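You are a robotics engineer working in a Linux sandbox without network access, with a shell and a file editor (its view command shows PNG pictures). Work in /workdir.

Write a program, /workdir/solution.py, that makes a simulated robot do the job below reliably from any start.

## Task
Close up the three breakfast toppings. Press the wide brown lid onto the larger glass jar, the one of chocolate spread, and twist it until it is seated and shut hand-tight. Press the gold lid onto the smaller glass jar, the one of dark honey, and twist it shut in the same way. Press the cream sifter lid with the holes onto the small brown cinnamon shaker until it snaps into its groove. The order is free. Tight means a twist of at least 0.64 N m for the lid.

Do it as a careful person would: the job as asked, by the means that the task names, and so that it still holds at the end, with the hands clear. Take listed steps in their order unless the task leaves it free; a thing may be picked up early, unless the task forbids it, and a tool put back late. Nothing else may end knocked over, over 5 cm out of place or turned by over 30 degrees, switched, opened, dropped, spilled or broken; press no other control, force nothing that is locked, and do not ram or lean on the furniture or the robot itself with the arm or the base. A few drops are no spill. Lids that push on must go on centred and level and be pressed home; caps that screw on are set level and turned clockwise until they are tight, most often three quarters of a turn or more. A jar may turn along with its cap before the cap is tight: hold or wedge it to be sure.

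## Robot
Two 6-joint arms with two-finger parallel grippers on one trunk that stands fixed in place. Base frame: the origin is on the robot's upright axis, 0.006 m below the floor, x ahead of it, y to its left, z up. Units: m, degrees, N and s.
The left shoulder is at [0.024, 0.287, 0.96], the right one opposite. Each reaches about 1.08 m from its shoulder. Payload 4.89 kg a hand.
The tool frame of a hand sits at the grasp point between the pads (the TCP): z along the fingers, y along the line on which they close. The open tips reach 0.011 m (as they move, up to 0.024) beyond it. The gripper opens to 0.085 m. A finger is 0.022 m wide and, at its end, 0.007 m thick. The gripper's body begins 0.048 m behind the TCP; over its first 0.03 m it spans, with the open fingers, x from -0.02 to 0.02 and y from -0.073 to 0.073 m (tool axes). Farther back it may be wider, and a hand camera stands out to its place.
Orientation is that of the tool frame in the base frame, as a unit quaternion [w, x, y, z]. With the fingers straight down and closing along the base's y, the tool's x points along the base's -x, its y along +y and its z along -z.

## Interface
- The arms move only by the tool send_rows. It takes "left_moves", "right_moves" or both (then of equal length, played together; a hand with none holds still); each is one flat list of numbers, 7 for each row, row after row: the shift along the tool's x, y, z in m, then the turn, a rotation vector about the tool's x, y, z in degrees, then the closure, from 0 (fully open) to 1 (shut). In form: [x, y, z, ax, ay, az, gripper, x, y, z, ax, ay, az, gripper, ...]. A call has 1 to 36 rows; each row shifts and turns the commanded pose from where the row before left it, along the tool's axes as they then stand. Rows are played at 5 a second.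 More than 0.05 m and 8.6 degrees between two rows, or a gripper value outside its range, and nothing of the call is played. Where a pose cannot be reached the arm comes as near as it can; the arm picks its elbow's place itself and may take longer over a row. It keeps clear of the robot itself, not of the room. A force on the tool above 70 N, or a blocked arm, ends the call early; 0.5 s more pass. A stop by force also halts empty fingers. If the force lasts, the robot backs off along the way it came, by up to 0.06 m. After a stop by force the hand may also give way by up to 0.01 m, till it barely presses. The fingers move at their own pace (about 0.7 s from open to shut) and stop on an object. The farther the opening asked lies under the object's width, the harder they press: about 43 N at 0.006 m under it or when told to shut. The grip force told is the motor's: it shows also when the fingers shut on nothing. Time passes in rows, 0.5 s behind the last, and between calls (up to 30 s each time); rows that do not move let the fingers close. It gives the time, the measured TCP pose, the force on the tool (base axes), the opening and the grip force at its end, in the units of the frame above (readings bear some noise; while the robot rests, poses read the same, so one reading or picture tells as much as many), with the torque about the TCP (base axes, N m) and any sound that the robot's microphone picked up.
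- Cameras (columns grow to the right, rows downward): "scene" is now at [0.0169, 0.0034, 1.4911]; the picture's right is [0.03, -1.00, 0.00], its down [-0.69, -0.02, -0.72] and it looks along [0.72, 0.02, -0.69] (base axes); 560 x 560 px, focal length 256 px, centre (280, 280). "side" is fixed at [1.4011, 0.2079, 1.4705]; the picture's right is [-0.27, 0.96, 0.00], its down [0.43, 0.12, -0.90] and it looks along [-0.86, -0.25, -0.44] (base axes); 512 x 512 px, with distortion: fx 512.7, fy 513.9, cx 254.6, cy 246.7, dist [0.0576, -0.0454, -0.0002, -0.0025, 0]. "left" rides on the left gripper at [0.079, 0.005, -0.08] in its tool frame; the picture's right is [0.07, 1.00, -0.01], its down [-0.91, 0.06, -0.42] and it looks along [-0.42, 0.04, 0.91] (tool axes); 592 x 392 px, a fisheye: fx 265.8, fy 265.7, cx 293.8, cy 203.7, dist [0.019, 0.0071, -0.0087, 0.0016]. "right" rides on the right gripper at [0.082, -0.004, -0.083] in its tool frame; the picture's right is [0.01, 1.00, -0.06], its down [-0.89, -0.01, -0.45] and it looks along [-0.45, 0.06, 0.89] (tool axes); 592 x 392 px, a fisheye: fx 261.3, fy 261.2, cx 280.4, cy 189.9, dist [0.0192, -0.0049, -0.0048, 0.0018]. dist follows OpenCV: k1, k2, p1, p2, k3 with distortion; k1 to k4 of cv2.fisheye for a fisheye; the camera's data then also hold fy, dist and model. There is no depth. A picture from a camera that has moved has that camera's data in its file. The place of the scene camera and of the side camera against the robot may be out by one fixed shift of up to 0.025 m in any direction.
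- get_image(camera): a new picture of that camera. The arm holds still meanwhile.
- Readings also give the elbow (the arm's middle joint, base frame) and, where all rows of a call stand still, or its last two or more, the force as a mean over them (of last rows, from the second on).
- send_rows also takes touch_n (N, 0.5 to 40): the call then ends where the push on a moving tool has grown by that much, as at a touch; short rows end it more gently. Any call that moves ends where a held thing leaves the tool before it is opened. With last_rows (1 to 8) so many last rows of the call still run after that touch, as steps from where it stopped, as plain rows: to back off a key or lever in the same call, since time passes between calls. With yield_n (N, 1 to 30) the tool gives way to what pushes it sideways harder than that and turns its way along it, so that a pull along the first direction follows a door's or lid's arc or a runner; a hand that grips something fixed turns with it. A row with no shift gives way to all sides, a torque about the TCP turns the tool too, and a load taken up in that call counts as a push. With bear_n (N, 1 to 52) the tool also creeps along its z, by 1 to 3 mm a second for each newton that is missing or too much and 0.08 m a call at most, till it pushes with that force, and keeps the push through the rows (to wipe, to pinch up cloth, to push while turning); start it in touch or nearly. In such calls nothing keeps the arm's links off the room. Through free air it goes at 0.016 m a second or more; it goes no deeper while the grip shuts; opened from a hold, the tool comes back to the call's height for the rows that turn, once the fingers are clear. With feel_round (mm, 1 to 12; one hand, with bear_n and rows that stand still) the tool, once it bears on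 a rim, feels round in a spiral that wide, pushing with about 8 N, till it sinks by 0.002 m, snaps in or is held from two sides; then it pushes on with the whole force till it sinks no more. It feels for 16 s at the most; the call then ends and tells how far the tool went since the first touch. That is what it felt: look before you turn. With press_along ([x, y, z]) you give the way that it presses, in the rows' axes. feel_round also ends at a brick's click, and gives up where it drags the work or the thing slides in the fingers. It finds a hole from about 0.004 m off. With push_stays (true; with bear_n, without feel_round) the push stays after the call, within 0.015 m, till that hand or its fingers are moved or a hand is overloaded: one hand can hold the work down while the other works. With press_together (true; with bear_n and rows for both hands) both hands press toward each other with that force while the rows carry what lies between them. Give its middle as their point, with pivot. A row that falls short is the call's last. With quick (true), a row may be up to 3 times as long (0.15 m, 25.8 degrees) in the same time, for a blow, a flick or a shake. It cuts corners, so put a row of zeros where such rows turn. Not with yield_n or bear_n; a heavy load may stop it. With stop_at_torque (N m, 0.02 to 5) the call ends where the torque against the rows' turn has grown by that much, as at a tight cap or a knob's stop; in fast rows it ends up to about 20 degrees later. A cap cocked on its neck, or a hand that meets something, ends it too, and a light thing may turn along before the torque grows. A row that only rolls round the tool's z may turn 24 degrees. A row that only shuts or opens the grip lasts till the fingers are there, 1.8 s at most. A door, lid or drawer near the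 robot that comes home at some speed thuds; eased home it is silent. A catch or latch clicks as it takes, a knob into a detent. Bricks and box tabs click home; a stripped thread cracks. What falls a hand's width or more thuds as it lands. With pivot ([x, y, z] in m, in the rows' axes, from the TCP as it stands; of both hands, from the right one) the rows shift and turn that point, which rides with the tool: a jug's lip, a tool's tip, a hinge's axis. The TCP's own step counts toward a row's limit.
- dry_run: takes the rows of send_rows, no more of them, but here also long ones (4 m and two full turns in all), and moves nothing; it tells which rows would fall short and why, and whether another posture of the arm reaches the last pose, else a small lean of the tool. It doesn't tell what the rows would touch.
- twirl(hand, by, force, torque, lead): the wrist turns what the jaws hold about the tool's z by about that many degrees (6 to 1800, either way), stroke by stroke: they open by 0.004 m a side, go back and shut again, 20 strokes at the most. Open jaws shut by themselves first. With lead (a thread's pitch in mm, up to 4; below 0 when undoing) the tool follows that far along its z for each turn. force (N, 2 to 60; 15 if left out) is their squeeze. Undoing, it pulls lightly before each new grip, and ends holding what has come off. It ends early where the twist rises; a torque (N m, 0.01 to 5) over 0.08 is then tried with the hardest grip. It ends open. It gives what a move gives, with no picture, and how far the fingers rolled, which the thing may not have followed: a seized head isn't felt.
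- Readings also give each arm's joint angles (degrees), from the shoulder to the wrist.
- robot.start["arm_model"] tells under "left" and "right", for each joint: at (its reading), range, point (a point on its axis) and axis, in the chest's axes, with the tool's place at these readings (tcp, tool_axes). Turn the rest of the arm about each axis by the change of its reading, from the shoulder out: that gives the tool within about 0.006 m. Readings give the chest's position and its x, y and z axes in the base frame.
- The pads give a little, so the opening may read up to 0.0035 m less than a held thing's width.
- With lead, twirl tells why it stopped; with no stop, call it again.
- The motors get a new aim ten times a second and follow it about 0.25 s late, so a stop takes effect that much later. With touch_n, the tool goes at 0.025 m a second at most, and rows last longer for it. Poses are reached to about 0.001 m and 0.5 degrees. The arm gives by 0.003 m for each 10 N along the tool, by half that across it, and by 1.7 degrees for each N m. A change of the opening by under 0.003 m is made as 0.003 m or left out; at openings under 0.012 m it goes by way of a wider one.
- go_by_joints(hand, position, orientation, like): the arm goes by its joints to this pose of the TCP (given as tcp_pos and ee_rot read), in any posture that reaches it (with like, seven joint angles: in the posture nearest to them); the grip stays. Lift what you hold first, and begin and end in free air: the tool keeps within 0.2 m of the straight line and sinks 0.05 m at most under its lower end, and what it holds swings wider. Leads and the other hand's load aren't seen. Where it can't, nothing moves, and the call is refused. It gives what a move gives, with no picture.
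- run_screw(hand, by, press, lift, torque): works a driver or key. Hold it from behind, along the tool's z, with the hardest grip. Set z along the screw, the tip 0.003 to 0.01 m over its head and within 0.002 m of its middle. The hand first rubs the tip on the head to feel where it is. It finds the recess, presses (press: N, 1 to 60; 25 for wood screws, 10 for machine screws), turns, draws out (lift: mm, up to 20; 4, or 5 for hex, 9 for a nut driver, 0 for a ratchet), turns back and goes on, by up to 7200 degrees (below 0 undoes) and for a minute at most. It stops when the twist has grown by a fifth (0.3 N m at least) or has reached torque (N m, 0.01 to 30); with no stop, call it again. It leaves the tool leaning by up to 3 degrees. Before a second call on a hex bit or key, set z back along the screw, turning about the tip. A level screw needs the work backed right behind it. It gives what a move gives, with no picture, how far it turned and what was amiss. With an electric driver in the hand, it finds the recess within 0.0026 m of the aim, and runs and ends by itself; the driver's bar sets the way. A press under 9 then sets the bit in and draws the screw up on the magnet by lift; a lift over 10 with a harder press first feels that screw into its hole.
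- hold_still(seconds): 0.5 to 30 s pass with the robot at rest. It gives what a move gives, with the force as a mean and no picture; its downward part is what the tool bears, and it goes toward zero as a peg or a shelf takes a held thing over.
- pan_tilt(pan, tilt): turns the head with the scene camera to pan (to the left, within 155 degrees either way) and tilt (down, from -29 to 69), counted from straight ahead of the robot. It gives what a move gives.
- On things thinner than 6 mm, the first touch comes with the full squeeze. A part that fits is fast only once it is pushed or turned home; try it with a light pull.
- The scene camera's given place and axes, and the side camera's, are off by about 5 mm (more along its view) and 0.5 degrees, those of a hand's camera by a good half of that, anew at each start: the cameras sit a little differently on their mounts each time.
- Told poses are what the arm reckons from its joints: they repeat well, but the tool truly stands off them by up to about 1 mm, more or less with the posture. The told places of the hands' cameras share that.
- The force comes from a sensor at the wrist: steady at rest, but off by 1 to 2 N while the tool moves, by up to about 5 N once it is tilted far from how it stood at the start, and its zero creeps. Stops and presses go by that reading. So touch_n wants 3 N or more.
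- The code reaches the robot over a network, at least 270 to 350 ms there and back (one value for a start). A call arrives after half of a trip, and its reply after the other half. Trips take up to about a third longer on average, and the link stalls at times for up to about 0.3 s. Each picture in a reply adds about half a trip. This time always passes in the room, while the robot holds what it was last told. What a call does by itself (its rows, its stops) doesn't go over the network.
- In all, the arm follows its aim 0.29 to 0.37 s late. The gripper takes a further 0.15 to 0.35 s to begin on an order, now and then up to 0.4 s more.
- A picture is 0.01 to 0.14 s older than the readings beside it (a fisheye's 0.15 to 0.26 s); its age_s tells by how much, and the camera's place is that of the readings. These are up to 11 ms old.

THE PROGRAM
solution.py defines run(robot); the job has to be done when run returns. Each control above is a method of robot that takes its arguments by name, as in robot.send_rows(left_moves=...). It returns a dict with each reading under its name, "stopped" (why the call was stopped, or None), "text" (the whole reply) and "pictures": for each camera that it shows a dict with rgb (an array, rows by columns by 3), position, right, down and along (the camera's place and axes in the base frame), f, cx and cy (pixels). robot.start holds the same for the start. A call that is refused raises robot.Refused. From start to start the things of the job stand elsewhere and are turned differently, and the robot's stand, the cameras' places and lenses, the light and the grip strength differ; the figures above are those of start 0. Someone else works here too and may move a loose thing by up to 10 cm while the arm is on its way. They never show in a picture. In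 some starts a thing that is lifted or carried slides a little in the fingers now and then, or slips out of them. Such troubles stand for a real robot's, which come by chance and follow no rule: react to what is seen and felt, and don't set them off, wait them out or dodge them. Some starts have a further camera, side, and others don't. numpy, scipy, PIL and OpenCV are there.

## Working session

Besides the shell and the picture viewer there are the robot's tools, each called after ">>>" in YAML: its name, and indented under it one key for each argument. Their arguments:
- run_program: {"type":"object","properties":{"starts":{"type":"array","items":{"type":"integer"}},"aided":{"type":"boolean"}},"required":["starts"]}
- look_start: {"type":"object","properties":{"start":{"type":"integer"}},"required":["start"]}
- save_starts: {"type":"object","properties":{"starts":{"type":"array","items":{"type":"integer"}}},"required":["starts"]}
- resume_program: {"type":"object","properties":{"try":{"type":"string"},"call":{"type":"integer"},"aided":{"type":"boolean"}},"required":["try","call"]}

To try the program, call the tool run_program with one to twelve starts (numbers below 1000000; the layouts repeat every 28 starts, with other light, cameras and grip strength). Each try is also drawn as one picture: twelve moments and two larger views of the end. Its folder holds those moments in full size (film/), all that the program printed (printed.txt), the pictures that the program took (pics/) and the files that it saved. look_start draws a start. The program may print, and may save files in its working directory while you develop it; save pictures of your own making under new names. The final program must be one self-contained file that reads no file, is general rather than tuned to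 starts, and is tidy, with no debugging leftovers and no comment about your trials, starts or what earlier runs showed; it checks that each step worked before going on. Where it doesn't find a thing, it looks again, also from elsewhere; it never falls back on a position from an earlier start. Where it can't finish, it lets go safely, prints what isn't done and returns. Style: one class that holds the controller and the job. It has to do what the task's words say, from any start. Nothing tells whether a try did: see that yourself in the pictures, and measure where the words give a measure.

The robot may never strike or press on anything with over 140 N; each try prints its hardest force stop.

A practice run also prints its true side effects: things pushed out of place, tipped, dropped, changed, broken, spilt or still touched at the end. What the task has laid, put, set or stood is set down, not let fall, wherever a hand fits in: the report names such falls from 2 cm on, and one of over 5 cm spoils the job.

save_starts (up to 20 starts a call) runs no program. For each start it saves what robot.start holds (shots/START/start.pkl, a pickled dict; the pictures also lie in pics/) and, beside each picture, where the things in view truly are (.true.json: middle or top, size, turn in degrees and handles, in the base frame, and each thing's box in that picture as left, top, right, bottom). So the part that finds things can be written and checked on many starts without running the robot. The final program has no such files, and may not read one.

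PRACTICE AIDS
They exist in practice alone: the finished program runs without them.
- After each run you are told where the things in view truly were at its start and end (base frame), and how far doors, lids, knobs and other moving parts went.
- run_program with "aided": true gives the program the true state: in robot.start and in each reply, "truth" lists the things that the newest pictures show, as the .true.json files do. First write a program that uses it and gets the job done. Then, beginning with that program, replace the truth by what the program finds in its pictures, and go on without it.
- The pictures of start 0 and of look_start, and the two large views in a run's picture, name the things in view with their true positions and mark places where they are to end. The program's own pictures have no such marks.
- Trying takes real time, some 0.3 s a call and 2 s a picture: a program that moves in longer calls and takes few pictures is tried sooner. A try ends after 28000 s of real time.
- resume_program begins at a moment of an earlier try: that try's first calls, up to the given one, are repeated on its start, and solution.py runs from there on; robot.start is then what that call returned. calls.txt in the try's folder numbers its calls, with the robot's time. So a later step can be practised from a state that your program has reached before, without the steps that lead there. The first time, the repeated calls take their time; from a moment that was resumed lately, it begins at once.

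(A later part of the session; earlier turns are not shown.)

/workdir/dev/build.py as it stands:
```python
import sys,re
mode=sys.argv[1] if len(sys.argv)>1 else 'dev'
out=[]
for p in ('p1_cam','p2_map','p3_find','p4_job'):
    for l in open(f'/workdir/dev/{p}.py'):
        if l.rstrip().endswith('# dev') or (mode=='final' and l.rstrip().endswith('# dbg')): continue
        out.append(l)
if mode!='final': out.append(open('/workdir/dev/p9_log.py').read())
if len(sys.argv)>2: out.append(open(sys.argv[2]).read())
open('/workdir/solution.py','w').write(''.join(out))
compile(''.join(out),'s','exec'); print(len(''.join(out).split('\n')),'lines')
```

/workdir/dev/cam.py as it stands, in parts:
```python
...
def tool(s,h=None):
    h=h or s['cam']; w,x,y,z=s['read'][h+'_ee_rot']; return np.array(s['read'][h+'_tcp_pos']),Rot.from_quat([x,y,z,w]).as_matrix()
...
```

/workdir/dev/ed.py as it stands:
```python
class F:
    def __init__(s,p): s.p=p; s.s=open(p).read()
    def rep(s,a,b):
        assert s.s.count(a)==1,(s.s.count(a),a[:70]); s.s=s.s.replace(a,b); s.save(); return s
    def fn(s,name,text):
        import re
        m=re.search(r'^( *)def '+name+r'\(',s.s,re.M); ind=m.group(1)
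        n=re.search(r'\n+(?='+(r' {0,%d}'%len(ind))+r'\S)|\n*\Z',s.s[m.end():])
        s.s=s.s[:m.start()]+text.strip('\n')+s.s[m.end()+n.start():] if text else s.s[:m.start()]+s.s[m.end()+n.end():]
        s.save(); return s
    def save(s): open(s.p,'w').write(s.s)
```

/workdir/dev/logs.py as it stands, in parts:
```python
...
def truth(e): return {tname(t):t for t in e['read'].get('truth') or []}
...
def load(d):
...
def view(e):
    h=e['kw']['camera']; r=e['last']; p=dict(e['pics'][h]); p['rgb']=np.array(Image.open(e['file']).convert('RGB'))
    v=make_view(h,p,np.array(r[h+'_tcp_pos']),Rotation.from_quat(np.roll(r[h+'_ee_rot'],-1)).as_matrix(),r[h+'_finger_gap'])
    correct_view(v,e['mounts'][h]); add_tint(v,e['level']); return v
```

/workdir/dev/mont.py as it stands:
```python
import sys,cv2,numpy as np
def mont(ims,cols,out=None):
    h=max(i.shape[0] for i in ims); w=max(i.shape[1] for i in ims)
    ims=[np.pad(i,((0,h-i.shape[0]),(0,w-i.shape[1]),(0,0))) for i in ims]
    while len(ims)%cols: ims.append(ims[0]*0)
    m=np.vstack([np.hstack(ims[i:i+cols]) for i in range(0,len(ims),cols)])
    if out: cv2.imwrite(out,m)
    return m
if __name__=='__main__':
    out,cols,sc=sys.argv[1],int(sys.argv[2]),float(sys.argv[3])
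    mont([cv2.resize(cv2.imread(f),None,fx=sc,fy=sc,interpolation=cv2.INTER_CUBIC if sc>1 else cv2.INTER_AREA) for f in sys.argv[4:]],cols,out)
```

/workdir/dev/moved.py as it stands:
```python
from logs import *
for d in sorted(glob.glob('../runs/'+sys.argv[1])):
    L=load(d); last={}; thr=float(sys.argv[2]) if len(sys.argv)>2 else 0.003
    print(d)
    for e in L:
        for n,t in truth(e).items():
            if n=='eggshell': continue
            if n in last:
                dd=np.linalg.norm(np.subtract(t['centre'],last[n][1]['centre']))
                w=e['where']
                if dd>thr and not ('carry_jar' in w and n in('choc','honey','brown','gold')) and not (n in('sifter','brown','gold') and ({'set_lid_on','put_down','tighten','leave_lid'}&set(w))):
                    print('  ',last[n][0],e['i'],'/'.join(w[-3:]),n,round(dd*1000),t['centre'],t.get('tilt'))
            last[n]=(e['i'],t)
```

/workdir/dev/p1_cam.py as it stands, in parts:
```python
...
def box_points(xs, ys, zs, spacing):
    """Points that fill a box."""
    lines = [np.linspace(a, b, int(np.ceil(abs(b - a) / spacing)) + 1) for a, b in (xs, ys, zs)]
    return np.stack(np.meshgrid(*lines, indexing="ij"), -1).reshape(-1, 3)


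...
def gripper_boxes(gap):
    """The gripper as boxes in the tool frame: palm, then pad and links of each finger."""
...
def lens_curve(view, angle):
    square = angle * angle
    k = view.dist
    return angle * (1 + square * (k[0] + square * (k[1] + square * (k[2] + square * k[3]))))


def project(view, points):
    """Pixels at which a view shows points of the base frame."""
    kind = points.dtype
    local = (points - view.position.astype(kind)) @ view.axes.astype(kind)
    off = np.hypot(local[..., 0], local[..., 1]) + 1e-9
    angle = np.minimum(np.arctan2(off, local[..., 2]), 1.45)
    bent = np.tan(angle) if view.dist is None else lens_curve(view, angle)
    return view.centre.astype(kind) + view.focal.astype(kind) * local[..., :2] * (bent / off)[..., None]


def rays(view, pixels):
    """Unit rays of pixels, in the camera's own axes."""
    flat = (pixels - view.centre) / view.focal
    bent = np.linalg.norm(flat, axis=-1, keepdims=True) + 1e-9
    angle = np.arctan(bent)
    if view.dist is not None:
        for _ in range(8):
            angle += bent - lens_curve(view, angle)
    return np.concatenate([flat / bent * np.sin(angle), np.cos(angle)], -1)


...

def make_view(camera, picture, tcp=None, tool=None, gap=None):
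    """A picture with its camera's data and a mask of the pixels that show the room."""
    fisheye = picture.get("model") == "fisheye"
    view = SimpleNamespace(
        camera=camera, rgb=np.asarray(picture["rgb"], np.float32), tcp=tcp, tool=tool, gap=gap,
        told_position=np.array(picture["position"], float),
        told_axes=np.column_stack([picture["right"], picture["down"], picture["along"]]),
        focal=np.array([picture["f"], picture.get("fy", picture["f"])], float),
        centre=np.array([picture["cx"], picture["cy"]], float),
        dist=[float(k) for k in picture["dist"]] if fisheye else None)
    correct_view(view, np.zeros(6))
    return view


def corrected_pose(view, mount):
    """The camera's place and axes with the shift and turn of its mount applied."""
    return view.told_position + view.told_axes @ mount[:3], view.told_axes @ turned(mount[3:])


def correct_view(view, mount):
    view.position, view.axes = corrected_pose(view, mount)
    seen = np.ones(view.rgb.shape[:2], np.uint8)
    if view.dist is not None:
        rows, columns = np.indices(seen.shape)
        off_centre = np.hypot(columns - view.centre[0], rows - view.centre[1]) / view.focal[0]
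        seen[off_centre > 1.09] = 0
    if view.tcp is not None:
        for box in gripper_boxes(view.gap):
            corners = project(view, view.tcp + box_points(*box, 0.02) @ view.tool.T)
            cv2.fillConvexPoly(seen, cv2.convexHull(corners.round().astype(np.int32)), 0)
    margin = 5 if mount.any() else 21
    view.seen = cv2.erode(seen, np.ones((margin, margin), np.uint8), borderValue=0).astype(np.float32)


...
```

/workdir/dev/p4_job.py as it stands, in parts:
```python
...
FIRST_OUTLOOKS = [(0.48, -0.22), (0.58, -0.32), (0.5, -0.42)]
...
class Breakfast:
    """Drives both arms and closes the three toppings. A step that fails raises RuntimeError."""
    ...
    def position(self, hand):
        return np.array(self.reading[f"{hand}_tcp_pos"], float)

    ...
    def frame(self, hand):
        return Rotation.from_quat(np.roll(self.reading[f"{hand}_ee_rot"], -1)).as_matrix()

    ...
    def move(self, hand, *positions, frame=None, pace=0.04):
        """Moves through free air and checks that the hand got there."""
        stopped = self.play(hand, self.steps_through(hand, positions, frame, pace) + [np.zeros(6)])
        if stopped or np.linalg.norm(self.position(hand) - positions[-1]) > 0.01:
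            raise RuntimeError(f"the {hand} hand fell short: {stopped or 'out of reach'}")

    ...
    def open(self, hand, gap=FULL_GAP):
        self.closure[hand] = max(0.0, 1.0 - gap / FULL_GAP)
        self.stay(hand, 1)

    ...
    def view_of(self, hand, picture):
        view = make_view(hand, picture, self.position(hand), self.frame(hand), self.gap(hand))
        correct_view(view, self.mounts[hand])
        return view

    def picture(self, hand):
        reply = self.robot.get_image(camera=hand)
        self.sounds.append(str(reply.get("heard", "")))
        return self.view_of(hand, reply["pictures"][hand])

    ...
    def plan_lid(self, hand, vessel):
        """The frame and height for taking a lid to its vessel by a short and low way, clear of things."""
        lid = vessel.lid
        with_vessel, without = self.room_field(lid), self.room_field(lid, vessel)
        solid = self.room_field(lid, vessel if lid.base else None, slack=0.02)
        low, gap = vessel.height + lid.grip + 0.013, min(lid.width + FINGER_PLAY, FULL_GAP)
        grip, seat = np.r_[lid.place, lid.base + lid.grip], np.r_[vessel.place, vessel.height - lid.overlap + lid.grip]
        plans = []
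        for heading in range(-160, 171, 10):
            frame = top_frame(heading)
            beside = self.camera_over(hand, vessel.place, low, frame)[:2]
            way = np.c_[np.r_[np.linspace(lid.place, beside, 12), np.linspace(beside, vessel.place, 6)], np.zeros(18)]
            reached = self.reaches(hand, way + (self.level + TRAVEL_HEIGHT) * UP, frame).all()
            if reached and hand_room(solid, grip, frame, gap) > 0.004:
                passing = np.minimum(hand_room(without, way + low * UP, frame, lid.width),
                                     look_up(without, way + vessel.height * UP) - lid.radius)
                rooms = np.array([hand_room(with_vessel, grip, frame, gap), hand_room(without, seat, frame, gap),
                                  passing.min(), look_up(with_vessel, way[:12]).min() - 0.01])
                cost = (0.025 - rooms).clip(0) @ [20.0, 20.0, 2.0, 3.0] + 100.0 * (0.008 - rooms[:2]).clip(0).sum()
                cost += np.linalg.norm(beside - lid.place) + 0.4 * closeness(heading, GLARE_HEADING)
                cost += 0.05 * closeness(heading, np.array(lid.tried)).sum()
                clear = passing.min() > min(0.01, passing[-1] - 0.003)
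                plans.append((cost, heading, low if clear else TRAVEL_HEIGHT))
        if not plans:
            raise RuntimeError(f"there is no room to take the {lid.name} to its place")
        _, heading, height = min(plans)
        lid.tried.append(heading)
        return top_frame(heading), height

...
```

View /tmp/a.png

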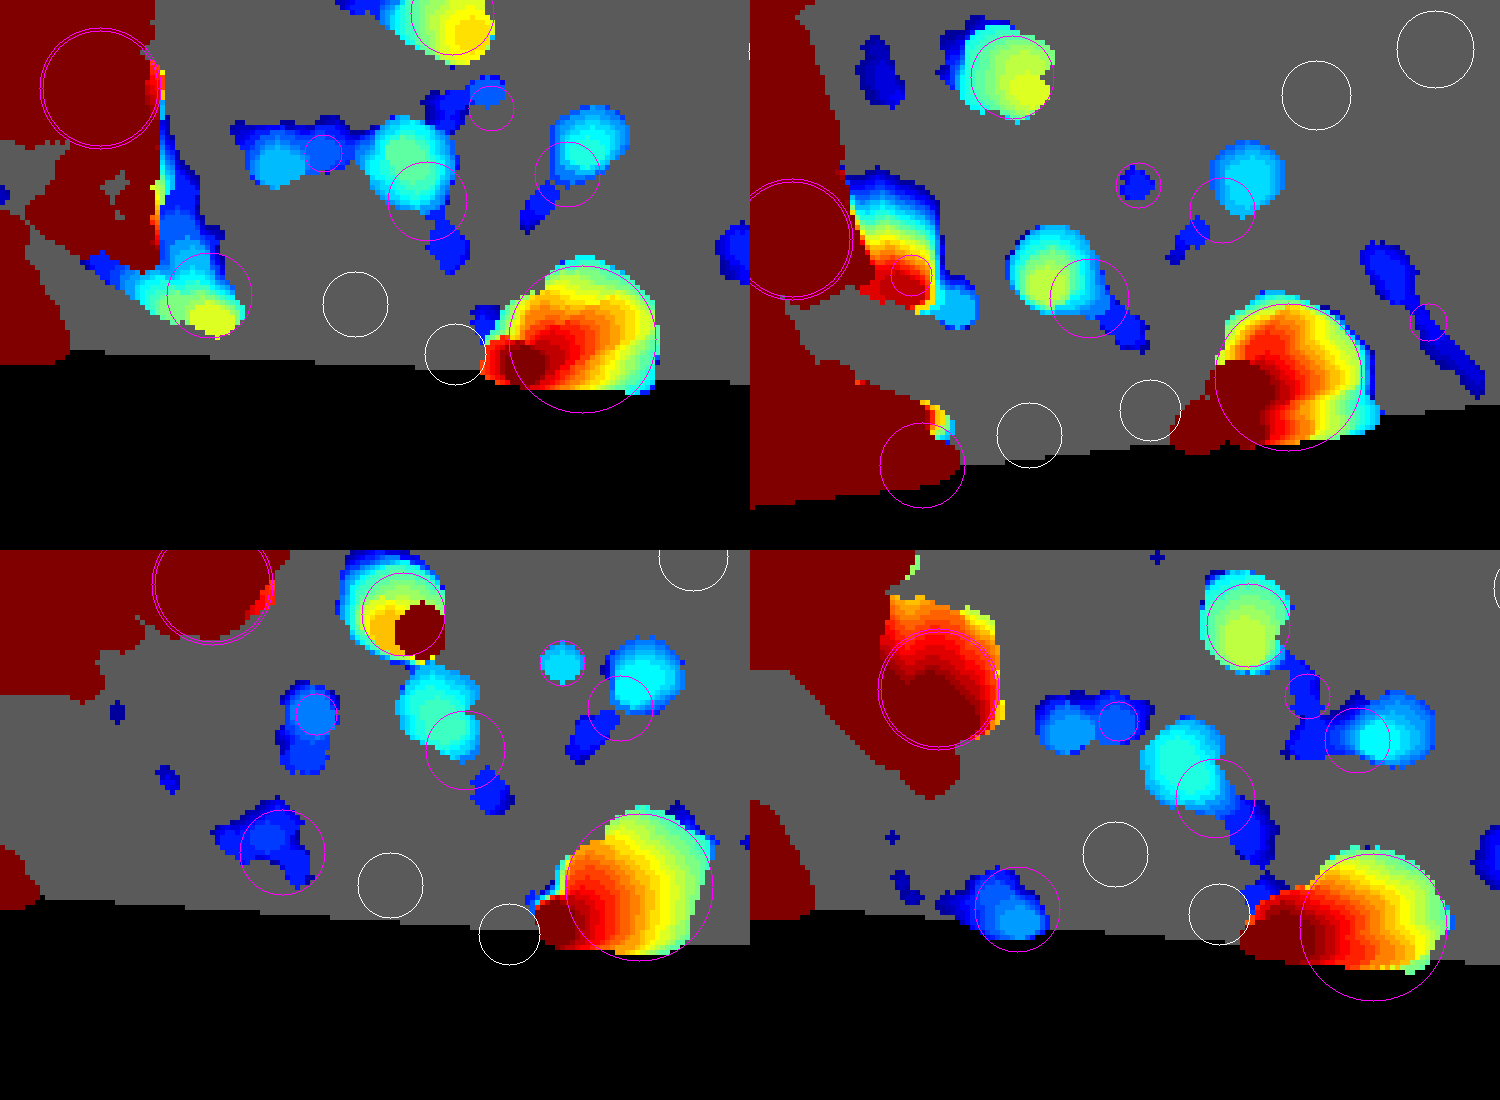

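```bash
cd /workdir/dev; python - <<'E'
from ed import F
f=F('p4_job.py')
f.rep('[20.0, 20.0, 2.0, 3.0] + 100.0 * (0.008 - rooms[:2]).clip(0).sum()','[15.0, 8.0, 2.0, 4.0] + 100.0 * max(0.0, 0.008 - rooms[0])')
f=F('p1_cam.py')
f.rep('''    bent = np.tan(angle) if view.dist is None else lens_curve(view, angle)
''','''    bent = lens_curve(view, angle)
''')
f.rep('''    if view.dist is not None:
        for _ in range(8):
            angle += bent - lens_curve(view, angle)
''','''    for _ in range(8):
        angle += bent - lens_curve(view, angle)
''')
f.rep('''def make_view(camera, picture, tcp=None, tool=None, gap=None):
    """A picture with its camera's data and a mask of the pixels that show the room."""
    fisheye = picture.get("model") == "fisheye"
''','''def make_view(camera, picture, tcp, tool, gap):
    """A hand camera's picture with its data and the hand's pose and opening."""
''')
f.rep('dist=[float(k) for k in picture["dist"]] if fisheye else None)','dist=[float(k) for k in picture["dist"]])')
f.fn('correct_view','''
def correct_view(view, mount):
    """Applies a mount's correction and masks the pixels that don't show the room."""
    view.position, view.axes = corrected_pose(view, mount)
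    rows, columns = np.indices(view.rgb.shape[:2])
    seen = (np.hypot(columns - view.centre[0], rows - view.centre[1]) <= 1.09 * view.focal[0]).astype(np.uint8)
    for box in gripper_boxes(view.gap):
        corners = project(view, view.tcp + box_points(*box, 0.02) @ view.tool.T)
        cv2.fillConvexPoly(seen, cv2.convexHull(corners.round().astype(np.int32)), 0)
    margin = 5 if mount.any() else 21
    view.seen = cv2.erode(seen, np.ones((margin, margin), np.uint8), borderValue=0).astype(np.float32)
''')
E
python t20.py '016_start[38]' '016_start1[0-7]' '014_start[46]'; python moved.py '01[1-5]_*' 0.02 2>&1 | grep -v '^\.\.' | head; python build.py
```

```text
/014_start4 h60 0.0 h170 0.45 h-50 back 0.42 11s
/014_start6 h30^ 0.13 h170 0.39 h-60 back 0.37 back 0.11 13s
016_start10 h60 0.0 h170 0.4 h80^ back 0.33 10s
016_start11 h70 0.35 h-70 0.4 h110 back 0.31 back 0.23 14s
016_start12 h80 0.06 h170 0.36 h-60^ back 0.28 back 0.05 13s
016_start14 h40 0.0 h-70 0.82 h-30 back 0.6 10s
016_start15 h50 0.0 h160 0.54 h50 back 0.52 9s
016_start16 h110 0.0 h170 0.13 h-70 back 0.05 10s
016_start17 h70 0.16 h170 0.55 h-60 back 0.48 back 0.14 12s
/016_start3 h50 0.0 h10 0.0 h-10 6s
/016_start8 h90 0.29 h150 0.53 h100 back 0.44 back 0.19 12s
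Traceback (most recent call last):
  File "/workdir/dev/moved.py", line 3, in <module>
    L=load(d); last={}; thr=float(sys.argv[2]) if len(sys.argv)>2 else 0.003
  File "/workdir/dev/logs.py", line 13, in load
    L=pickle.load(open(d+'/log.pkl','rb'))
                  ~~~~^^^^^^^^^^^^^^^^^^^
FileNotFoundError: [Errno 2] No such file or directory: '../runs/013_start30/log.pkl'
1373 lines
```

>>> run_program:
  starts: [2,8,10,12,0]
  aided: true

```text
start 2: the program ran to its end; ended at 588 s after 259 calls; force stops 0; side effects: none; picture: runs/017_start2/film.png
truly, at the start (base frame, m): cinnamon shaker middle [0.475, 0.25, 0.933], turned 22.0 degrees; choc spread jar middle [0.742, -0.114, 0.965], turned -59.0 degrees; honey jar middle [0.851, -0.046, 0.958], turned -9.0 degrees; lid middle [0.633, -0.25, 0.92], turned 2.0 degrees; breakfast bowl middle [0.521, 0.058, 0.943], turned 33.0 degrees; spoon middle [0.583, -0.085, 0.918], turned -1.0 degrees
truly, at the end (base frame, m): cinnamon shaker middle [0.475, 0.249, 0.933], turned 22.0 degrees; choc spread jar middle [0.744, -0.112, 0.965], turned -56.0 degrees; honey jar middle [0.853, -0.04, 0.958], turned -8.0 degrees; glass measuring jug middle [0.48, 0.477, 0.957], turned -47.0 degrees; canister lid middle [0.727, 0.535, 1.044], turned -18.0 degrees; eggshell middle [0.613, 0.398, 0.923], turned -30.0 degrees; sifter lid middle [0.475, 0.249, 0.959], turned 1.0 degrees; eggshell middle [0.654, 0.433, 0.932], turned 3.0 degrees; half-cup measure middle [0.663, 0.303, 0.926], turned -114.0 degrees; kitchen scale middle [0.644, -0.713, 0.919], turned -86.0 degrees; oats canister middle [0.727, 0.535, 0.969], turned -18.0 degrees; kitchen scale tare button middle [0.562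, -0.774, 0.929], slid to -0.0 (shut 0.0, open 0.002); blue-rimmed ramekin middle [0.803, 0.279, 0.941], turned 70.0 degrees; small plastic cup middle [0.758, 0.194, 0.928], turned -36.0 degrees; quarter-cup measure middle [0.692, 0.143, 0.921], turned 135.0 degrees; breakfast bowl middle [0.521, 0.058, 0.943], turned 33.0 degrees
truly, parts that move: kitchen scale tare button slides from 0 (shut) to 2 (open) mm: -0 at the start, -0 to -0 on the way, -0 at the end; pantry cupboard drawer slides from 0 (shut) to 445 (open) mm: 0 at the start, 0 to 0 on the way, 0 at the end; top utensil unit drawer slides from 0 (shut) to 445 (open) mm: 0 at the start, 0 to 0 on the way, 0 at the end
|picked sif 20 0.76 |d 3.2 |f 25.0 |end depth 4.3 |picked bro 170 0.64 |d 13.5 |pressed 13.4 |274:1.43 |carry hon 36 |picked gol 100 0.75 |d 7.5 |pressed 7.5 |271:1.16 |carry hon 30

start 8: the program ran to its end; ended at 685 s after 312 calls; force stops 0; side effects: none; picture: runs/017_start8/film.png
truly, at the start (base frame, m): cinnamon shaker middle [0.44, 0.248, 0.932], turned -76.0 degrees; choc spread jar middle [0.8, -0.035, 0.964], turned 104.0 degrees; honey jar middle [0.755, 0.085, 0.957], turned 102.0 degrees; half-cup measure middle [0.552, 0.311, 0.925], turned -130.0 degrees; sifter lid middle [0.413, 0.369, 0.916], turned 10.0 degrees; lid middle [0.519, -0.149, 0.919], turned 6.0 degrees; glass measuring jug middle [0.385, 0.478, 0.956], turned 9.0 degrees; spoon middle [0.528, -0.028, 0.917], turned 37.0 degrees; eggshell middle [0.54, 0.441, 0.922], turned -24.0 degrees; breakfast bowl middle [0.473, 0.112, 0.942], turned 25.0 degrees; small plastic cup middle [0.665, 0.262, 0.927], turned 30.0 degrees; eggshell middle [0.575, 0.489, 0.929], turned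 5.0 degrees; canister lid middle [0.611, 0.608, 1.043], turned 32.0 degrees; quarter-cup measure middle [0.64, 0.178, 0.92], turned 138.0 degrees; oats canister middle [0.611, 0.608, 0.968], turned 32.0 degrees
truly, at the end (base frame, m): cinnamon shaker middle [0.44, 0.249, 0.932], turned -76.0 degrees; choc spread jar middle [0.801, -0.037, 0.964], turned 102.0 degrees; honey jar middle [0.755, 0.084, 0.957], turned 105.0 degrees; canister lid middle [0.611, 0.608, 1.043], turned 32.0 degrees; half-cup measure middle [0.552, 0.311, 0.925], turned -130.0 degrees; eggshell middle [0.54, 0.441, 0.922], turned -24.0 degrees; kitchen scale middle [0.619, -0.657, 0.918], turned -83.0 degrees; eggshell middle [0.575, 0.489, 0.929], turned 5.0 degrees; glass measuring jug middle [0.385, 0.478, 0.956], turned 9.0 degrees; sifter lid middle [0.44, 0.249, 0.958], turned 10.0 degrees; kitchen scale tare button middle [0.541, -0.722, 0.928], slid to -0.0 (shut 0.0, open 0.002); oats canister middle [0.611, 0.608, 0.968], turned 32.0 degrees; small plastic cup middle [0.665, 0.262, 0.927], turned 30.0 degrees; blue-rimmed ramekin middle [0.773, 0.388, 0.94], turned 6.0 degrees; quarter-cup measure middle [0.64, 0.178, 0.92], turned 138.0 degrees; breakfast bowl middle [0.473, 0.112, 0.942], turned 25.0 degrees
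truly, parts that move: kitchen scale tare button slides from 0 (shut) to 2 (open) mm: -0 at the start, -0 to -0 on the way, -0 at the end; pantry cupboard drawer slides from 0 (shut) to 445 (open) mm: 0 at the start, 0 to 0 on the way, 0 at the end; top utensil unit drawer slides from 0 (shut) to 445 (open) mm: 0 at the start, 0 to 0 on the way, 0 at the end
|picked sif 90 0.79 |d 3.0 |f 25.0 |end depth 4.3 |carry cho 16 |picked bro 160 0.67 |d 13.6 |pressed 13.6 |273:1.20 |carry hon 45 |picked gol 110 0.77 |d 0.1 t|pressed 7.5 |270:1.00 |carry hon 40 |carry cho 16

start 10: the program ran to its end; ended at 616 s after 269 calls; force stops 0; side effects: none; picture: runs/017_start10/film.png
truly, at the start (base frame, m): cinnamon shaker middle [0.458, 0.272, 0.932], turned -45.0 degrees; choc spread jar middle [0.79, -0.075, 0.964], turned -100.0 degrees; honey jar middle [0.889, 0.041, 0.957], turned 13.0 degrees; half-cup measure middle [0.594, 0.311, 0.925], turned -159.0 degrees; breakfast bowl middle [0.514, 0.129, 0.942], turned 24.0 degrees; sifter lid middle [0.545, 0.413, 0.916], turned 7.0 degrees; glass measuring jug middle [0.497, 0.536, 0.956], turned 22.0 degrees; eggshell middle [0.619, 0.463, 0.93], turned 3.0 degrees; eggshell middle [0.641, 0.432, 0.921], turned 1.0 degrees; quarter-cup measure middle [0.66, 0.155, 0.92], turned 144.0 degrees; small plastic cup middle [0.73, 0.244, 0.927], turned -41.0 degrees; spoon middle [0.526, -0.05, 0.917], turned 41.0 degrees; blue-rimmed ramekin middle [0.747, 0.398, 0.94], turned 38.0 degrees; canister lid middle [0.732, 0.573, 1.043], turned 56.0 degrees
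truly, at the end (base frame, m): cinnamon shaker middle [0.459, 0.272, 0.932], turned -45.0 degrees; choc spread jar middle [0.79, -0.076, 0.964], turned -100.0 degrees; honey jar middle [0.889, 0.042, 0.957], turned 13.0 degrees; sifter lid middle [0.459, 0.272, 0.958], turned 7.0 degrees; glass measuring jug middle [0.497, 0.536, 0.956], turned 22.0 degrees; eggshell middle [0.619, 0.463, 0.93], turned 3.0 degrees; half-cup measure middle [0.594, 0.311, 0.925], turned -159.0 degrees; eggshell middle [0.641, 0.432, 0.921], turned 1.0 degrees; kitchen scale middle [0.601, -0.683, 0.918], turned -86.0 degrees; canister lid middle [0.732, 0.573, 1.043], turned 56.0 degrees; kitchen scale tare button middle [0.519, -0.743, 0.928], slid to -0.0 (shut 0.0, open 0.002); blue-rimmed ramekin middle [0.747, 0.398, 0.94], turned 38.0 degrees; oats canister middle [0.732, 0.573, 0.968], turned 56.0 degrees; small plastic cup middle [0.73, 0.244, 0.927], turned -41.0 degrees; breakfast bowl middle [0.514, 0.129, 0.942], turned 24.0 degrees; quarter-cup measure middle [0.66, 0.155, 0.92], turned 144.0 degrees
truly, parts that move: kitchen scale tare button slides from 0 (shut) to 2 (open) mm: -0 at the start, -0 to -0 on the way, -0 at the end; pantry cupboard drawer slides from 0 (shut) to 445 (open) mm: 0 at the start, 0 to 0 on the way, 0 at the end; top utensil unit drawer slides from 0 (shut) to 445 (open) mm: 0 at the start, 0 to 0 on the way, 0 at the end; second utensil unit drawer slides from 0 (shut) to 445 (open) mm: 0 at the start, 0 to 0 on the way, 0 at the end
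|picked sif 60 0.78 |slid -3 -4 |slid -3 -4 |d 3.0 |f 25.0 |end depth 4.4 |picked bro 170 0.48 |d 13.4 |pressed 13.8 |273:1.28 |carry hon 30 |picked gol 70 0.78 |d 7.6 |pressed 7.4 |273:1.13 |carry hon 30

start 12: the program ran to its end; ended at 661 s after 296 calls; force stops 0; side effects: none; picture: runs/017_start12/film.png
truly, at the start (base frame, m): cinnamon shaker middle [0.477, 0.273, 0.937], turned 34.0 degrees; choc spread jar middle [0.858, -0.112, 0.969], turned 145.0 degrees; honey jar middle [0.867, 0.12, 0.962], turned -83.0 degrees; half-cup measure middle [0.641, 0.3, 0.93], turned -144.0 degrees; lid middle [0.568, -0.191, 0.924], turned 5.0 degrees; breakfast bowl middle [0.539, 0.123, 0.947], turned 36.0 degrees; sifter lid middle [0.482, 0.383, 0.921], turned -2.0 degrees; eggshell middle [0.61, 0.425, 0.927], turned 0.0 degrees; quarter-cup measure middle [0.662, 0.17, 0.925], turned 139.0 degrees; small plastic cup middle [0.734, 0.22, 0.932], turned 36.0 degrees; eggshell middle [0.657, 0.46, 0.936], turned 1.0 degrees; lid middle [0.703, -0.222, 0.921], turned 3.0 degrees; glass measuring jug middle [0.475, 0.516, 0.961], turned 21.0 degrees; blue-rimmed ramekin middle [0.806, 0.319, 0.945], turned -14.0 degrees; spoon middle [0.612, -0.039, 0.922], turned 43.0 degrees; canister lid middle [0.761, 0.59, 1.048], turned 6.0 degrees
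truly, at the end (base frame, m): cinnamon shaker middle [0.478, 0.272, 0.937], turned 34.0 degrees; choc spread jar middle [0.858, -0.108, 0.969], turned 147.0 degrees; honey jar middle [0.864, 0.115, 0.962], turned -81.0 degrees; sifter lid middle [0.478, 0.272, 0.963], turned 1.0 degrees; glass measuring jug middle [0.475, 0.516, 0.961], turned 21.0 degrees; eggshell middle [0.61, 0.425, 0.927], turned 0.0 degrees; eggshell middle [0.657, 0.46, 0.936], turned 1.0 degrees; kitchen scale middle [0.625, -0.686, 0.923], turned -87.0 degrees; half-cup measure middle [0.641, 0.3, 0.93], turned -144.0 degrees; kitchen scale tare button middle [0.542, -0.745, 0.933], slid to -0.0 (shut 0.0, open 0.002); canister lid middle [0.761, 0.59, 1.048], turned 6.0 degrees; oats canister middle [0.761, 0.59, 0.973], turned 6.0 degrees; small plastic cup middle [0.734, 0.22, 0.932], turned 36.0 degrees; blue-rimmed ramekin middle [0.806, 0.319, 0.945], turned -14.0 degrees; breakfast bowl middle [0.539, 0.123, 0.947], turned 36.0 degrees; quarter-cup measure middle [0.662, 0.17, 0.925], turned 139.0 degrees
truly, parts that move: kitchen scale tare button slides from 0 (shut) to 2 (open) mm: -0 at the start, -0 to -0 on the way, -0 at the end; pantry cupboard drawer slides from 0 (shut) to 445 (open) mm: 0 at the start, 0 to 0 on the way, 0 at the end; top utensil unit drawer slides from 0 (shut) to 445 (open) mm: 0 at the start, 0 to 0 on the way, 0 at the end
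|picked sif 80 0.76 |slid -2 -4 |slid -2 -4 |d 2.8 |f 25.0 |end depth 4.1 |carry cho 5 |picked bro 170 0.68 |d -0.0 t|pressed 13.1 |272:1.23 |carry hon 21 |picked gol 170 0.76 |slid 4 6 |slid 4 6 |d 7.6 |slid 5 6 |pressed 6.6 |274:1.30 |carry hon 21 |carry cho 5

start 0: the program ran to its end; ended at 658 s after 309 calls; force stops 0; side effects: none; picture: runs/017_start0/film.png
truly, at the start (base frame, m): cinnamon shaker middle [0.513, 0.22, 0.939], turned 12.0 degrees; choc spread jar middle [0.908, -0.032, 0.971], turned 110.0 degrees; honey jar middle [0.774, 0.035, 0.964], turned -3.0 degrees; breakfast bowl middle [0.515, 0.046, 0.949], turned 36.0 degrees; sifter lid middle [0.497, 0.317, 0.923], turned -3.0 degrees; quarter-cup measure middle [0.635, 0.198, 0.927], turned 129.0 degrees; glass measuring jug middle [0.502, 0.475, 0.963], turned 1.0 degrees; eggshell middle [0.639, 0.373, 0.929], turned 24.0 degrees; small plastic cup middle [0.731, 0.202, 0.934], turned -16.0 degrees; half-cup measure middle [0.7, 0.308, 0.932], turned -150.0 degrees; spoon middle [0.618, -0.064, 0.924], turned 13.0 degrees
truly, at the end (base frame, m): cinnamon shaker middle [0.513, 0.22, 0.939], turned 12.0 degrees; choc spread jar middle [0.903, -0.038, 0.971], turned 117.0 degrees; honey jar middle [0.774, 0.031, 0.964], turned -6.0 degrees; glass measuring jug middle [0.502, 0.475, 0.963], turned 1.0 degrees; canister lid middle [0.742, 0.521, 1.05], turned 42.0 degrees; eggshell middle [0.639, 0.373, 0.929], turned 24.0 degrees; eggshell middle [0.668, 0.437, 0.937], turned 1.0 degrees; sifter lid middle [0.513, 0.22, 0.965], turned -3.0 degrees; kitchen scale middle [0.623, -0.709, 0.925], turned -88.0 degrees; half-cup measure middle [0.7,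 0.308, 0.932], turned -150.0 degrees; oats canister middle [0.742, 0.521, 0.975], turned 42.0 degrees; kitchen scale tare button middle [0.539, -0.767, 0.935], slid to -0.0 (shut 0.0, open 0.002); quarter-cup measure middle [0.635, 0.198, 0.927], turned 129.0 degrees; small plastic cup middle [0.731, 0.202, 0.934], turned -16.0 degrees; blue-rimmed ramekin middle [0.812, 0.245, 0.947], turned 35.0 degrees; apple middle [0.878, -0.532, 0.949], turned 41.0 degrees
truly, parts that move: kitchen scale tare button slides from 0 (shut) to 2 (open) mm: -0 at the start, -0 to -0 on the way, -0 at the end; pantry cupboard drawer slides from 0 (shut) to 445 (open) mm: 0 at the start, 0 to 0 on the way, 0 at the end; top utensil unit drawer slides from 0 (shut) to 445 (open) mm: 0 at the start, 0 to 0 on the way, 0 at the end
|picked sif 120 0.77 |d 0.2 tttt|f 25.0 |end depth 4.2 |carry cho 13 |picked bro 170 0.67 |d 13.3 |pressed 13.3 |271:1.28 |carry hon 23 |picked gol -20 0.78 |d 7.3 |pressed 7.3 |274:1.23 |carry hon 23 |carry cho 13
```

View /workdir/runs/017_start8/film.png

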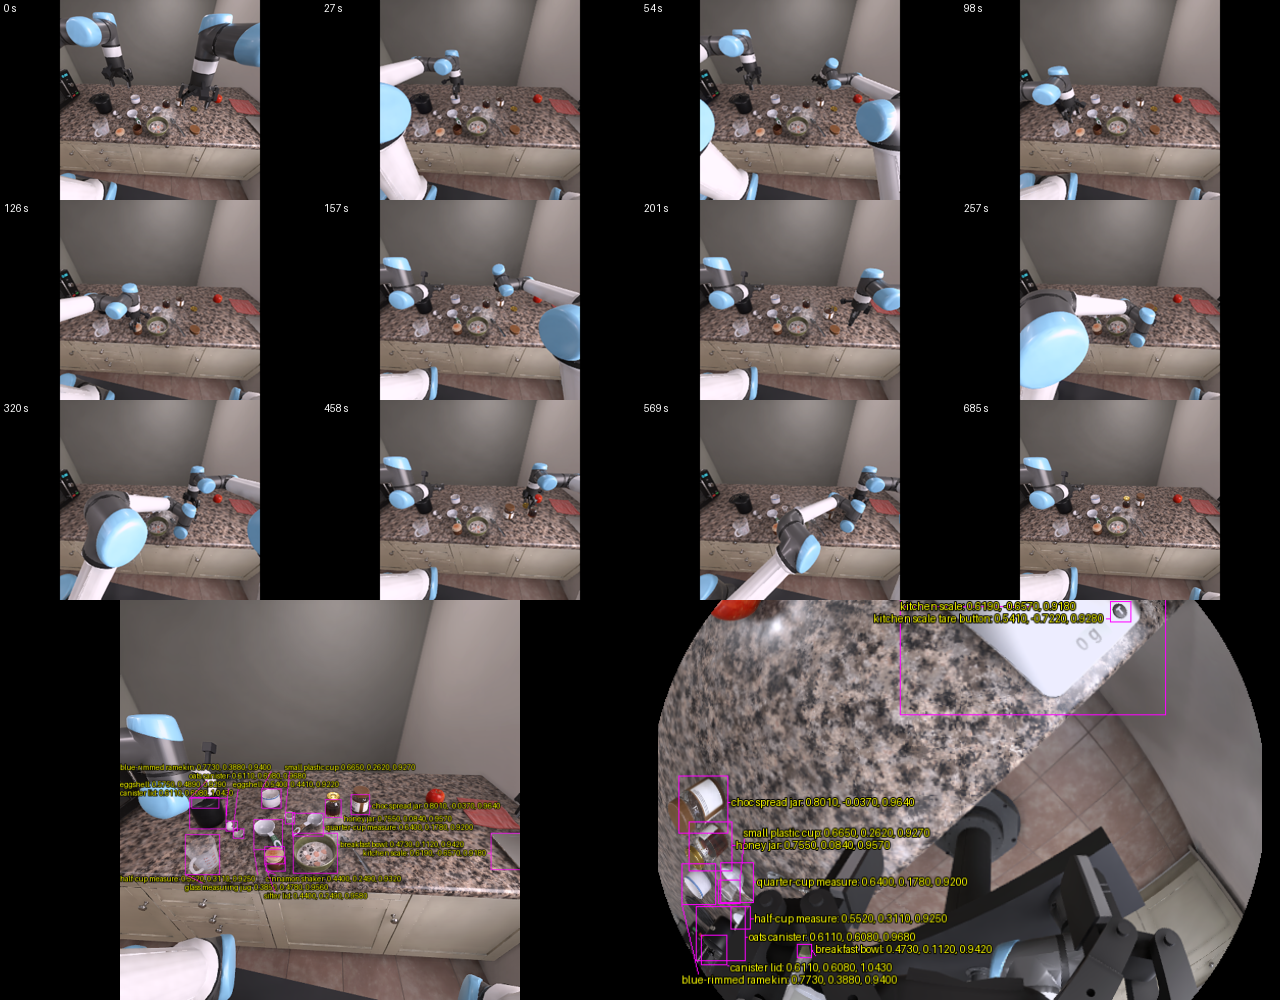

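```bash
cd /workdir/dev; cat > x_drop.py <<'E'

_check = Breakfast.check_load
def check_load(self, hand):
    lid = self.loads[hand].lid
    if not hasattr(lid, 'tested'):
        lid.tested = True
        x = self.robot.start['left_tcp_pos'][0]
        k = int(np.argmin(np.abs(np.array([0.383, 0.4533, 0.3643, 0.3693, 0.366]) - x))) + len(lid.name) * 2
        off = [0.0, 0.006, 0.018, 0.045, 0.082][k % 5]
        print('|DROP', off, end=' ')
        self.move(hand, self.position(hand) - off * self.frame(hand)[:, 0], pace=0.02)
        self.open(hand)
        raise RuntimeError('test')
    _check(self, hand)
Breakfast.check_load = check_load
Breakfast.put_back = lambda self, jar: None
E
python build.py dev x_drop.py
cat > judge.py <<'E'
from logs import *
for d in sorted(sum([glob.glob('../runs/'+g) for g in sys.argv[1:]],[])):
    L=load(d); S={}; first={}; last={}
    for e in L:
        T=truth(e); last.update(T); first={**T,**first}
        for l,v in (('sifter','shaker'),('brown','choc'),('gold','honey')):
            if l in T and v in T: S[l]=(np.round(1000*np.subtract(T[l]['centre'],T[v]['centre'])).astype(int).tolist(),T[l]['tilt'])
    print(d[8:],S,{n:round(1000*np.linalg.norm(np.subtract(last[n]['centre'],first[n]['centre']))) for n in last if n not in S and n!='eggshell' and np.linalg.norm(np.subtract(last[n]['centre'],first[n]['centre']))>0.008})
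E
python judge.py '017*'
```

```text
1389 lines
017_start0 {'sifter': ([0, 0, 26], 0), 'brown': ([0, 0, 48], 0), 'gold': ([0, 0, 44], 0)} {}
017_start10 {'sifter': ([0, 0, 26], 0), 'brown': ([0, 0, 48], 0), 'gold': ([0, 0, 44], 0)} {}
017_start12 {'sifter': ([0, 0, 26], 0), 'brown': ([0, 0, 48], 0), 'gold': ([0, 0, 44], 0)} {}
017_start2 {'brown': ([0, 0, 48], 0), 'gold': ([0, 0, 44], 0), 'sifter': ([0, 0, 26], 0)} {}
017_start8 {'sifter': ([0, 0, 26], 0), 'brown': ([0, 0, 48], 0), 'gold': ([0, 0, 44], 0)} {}
```

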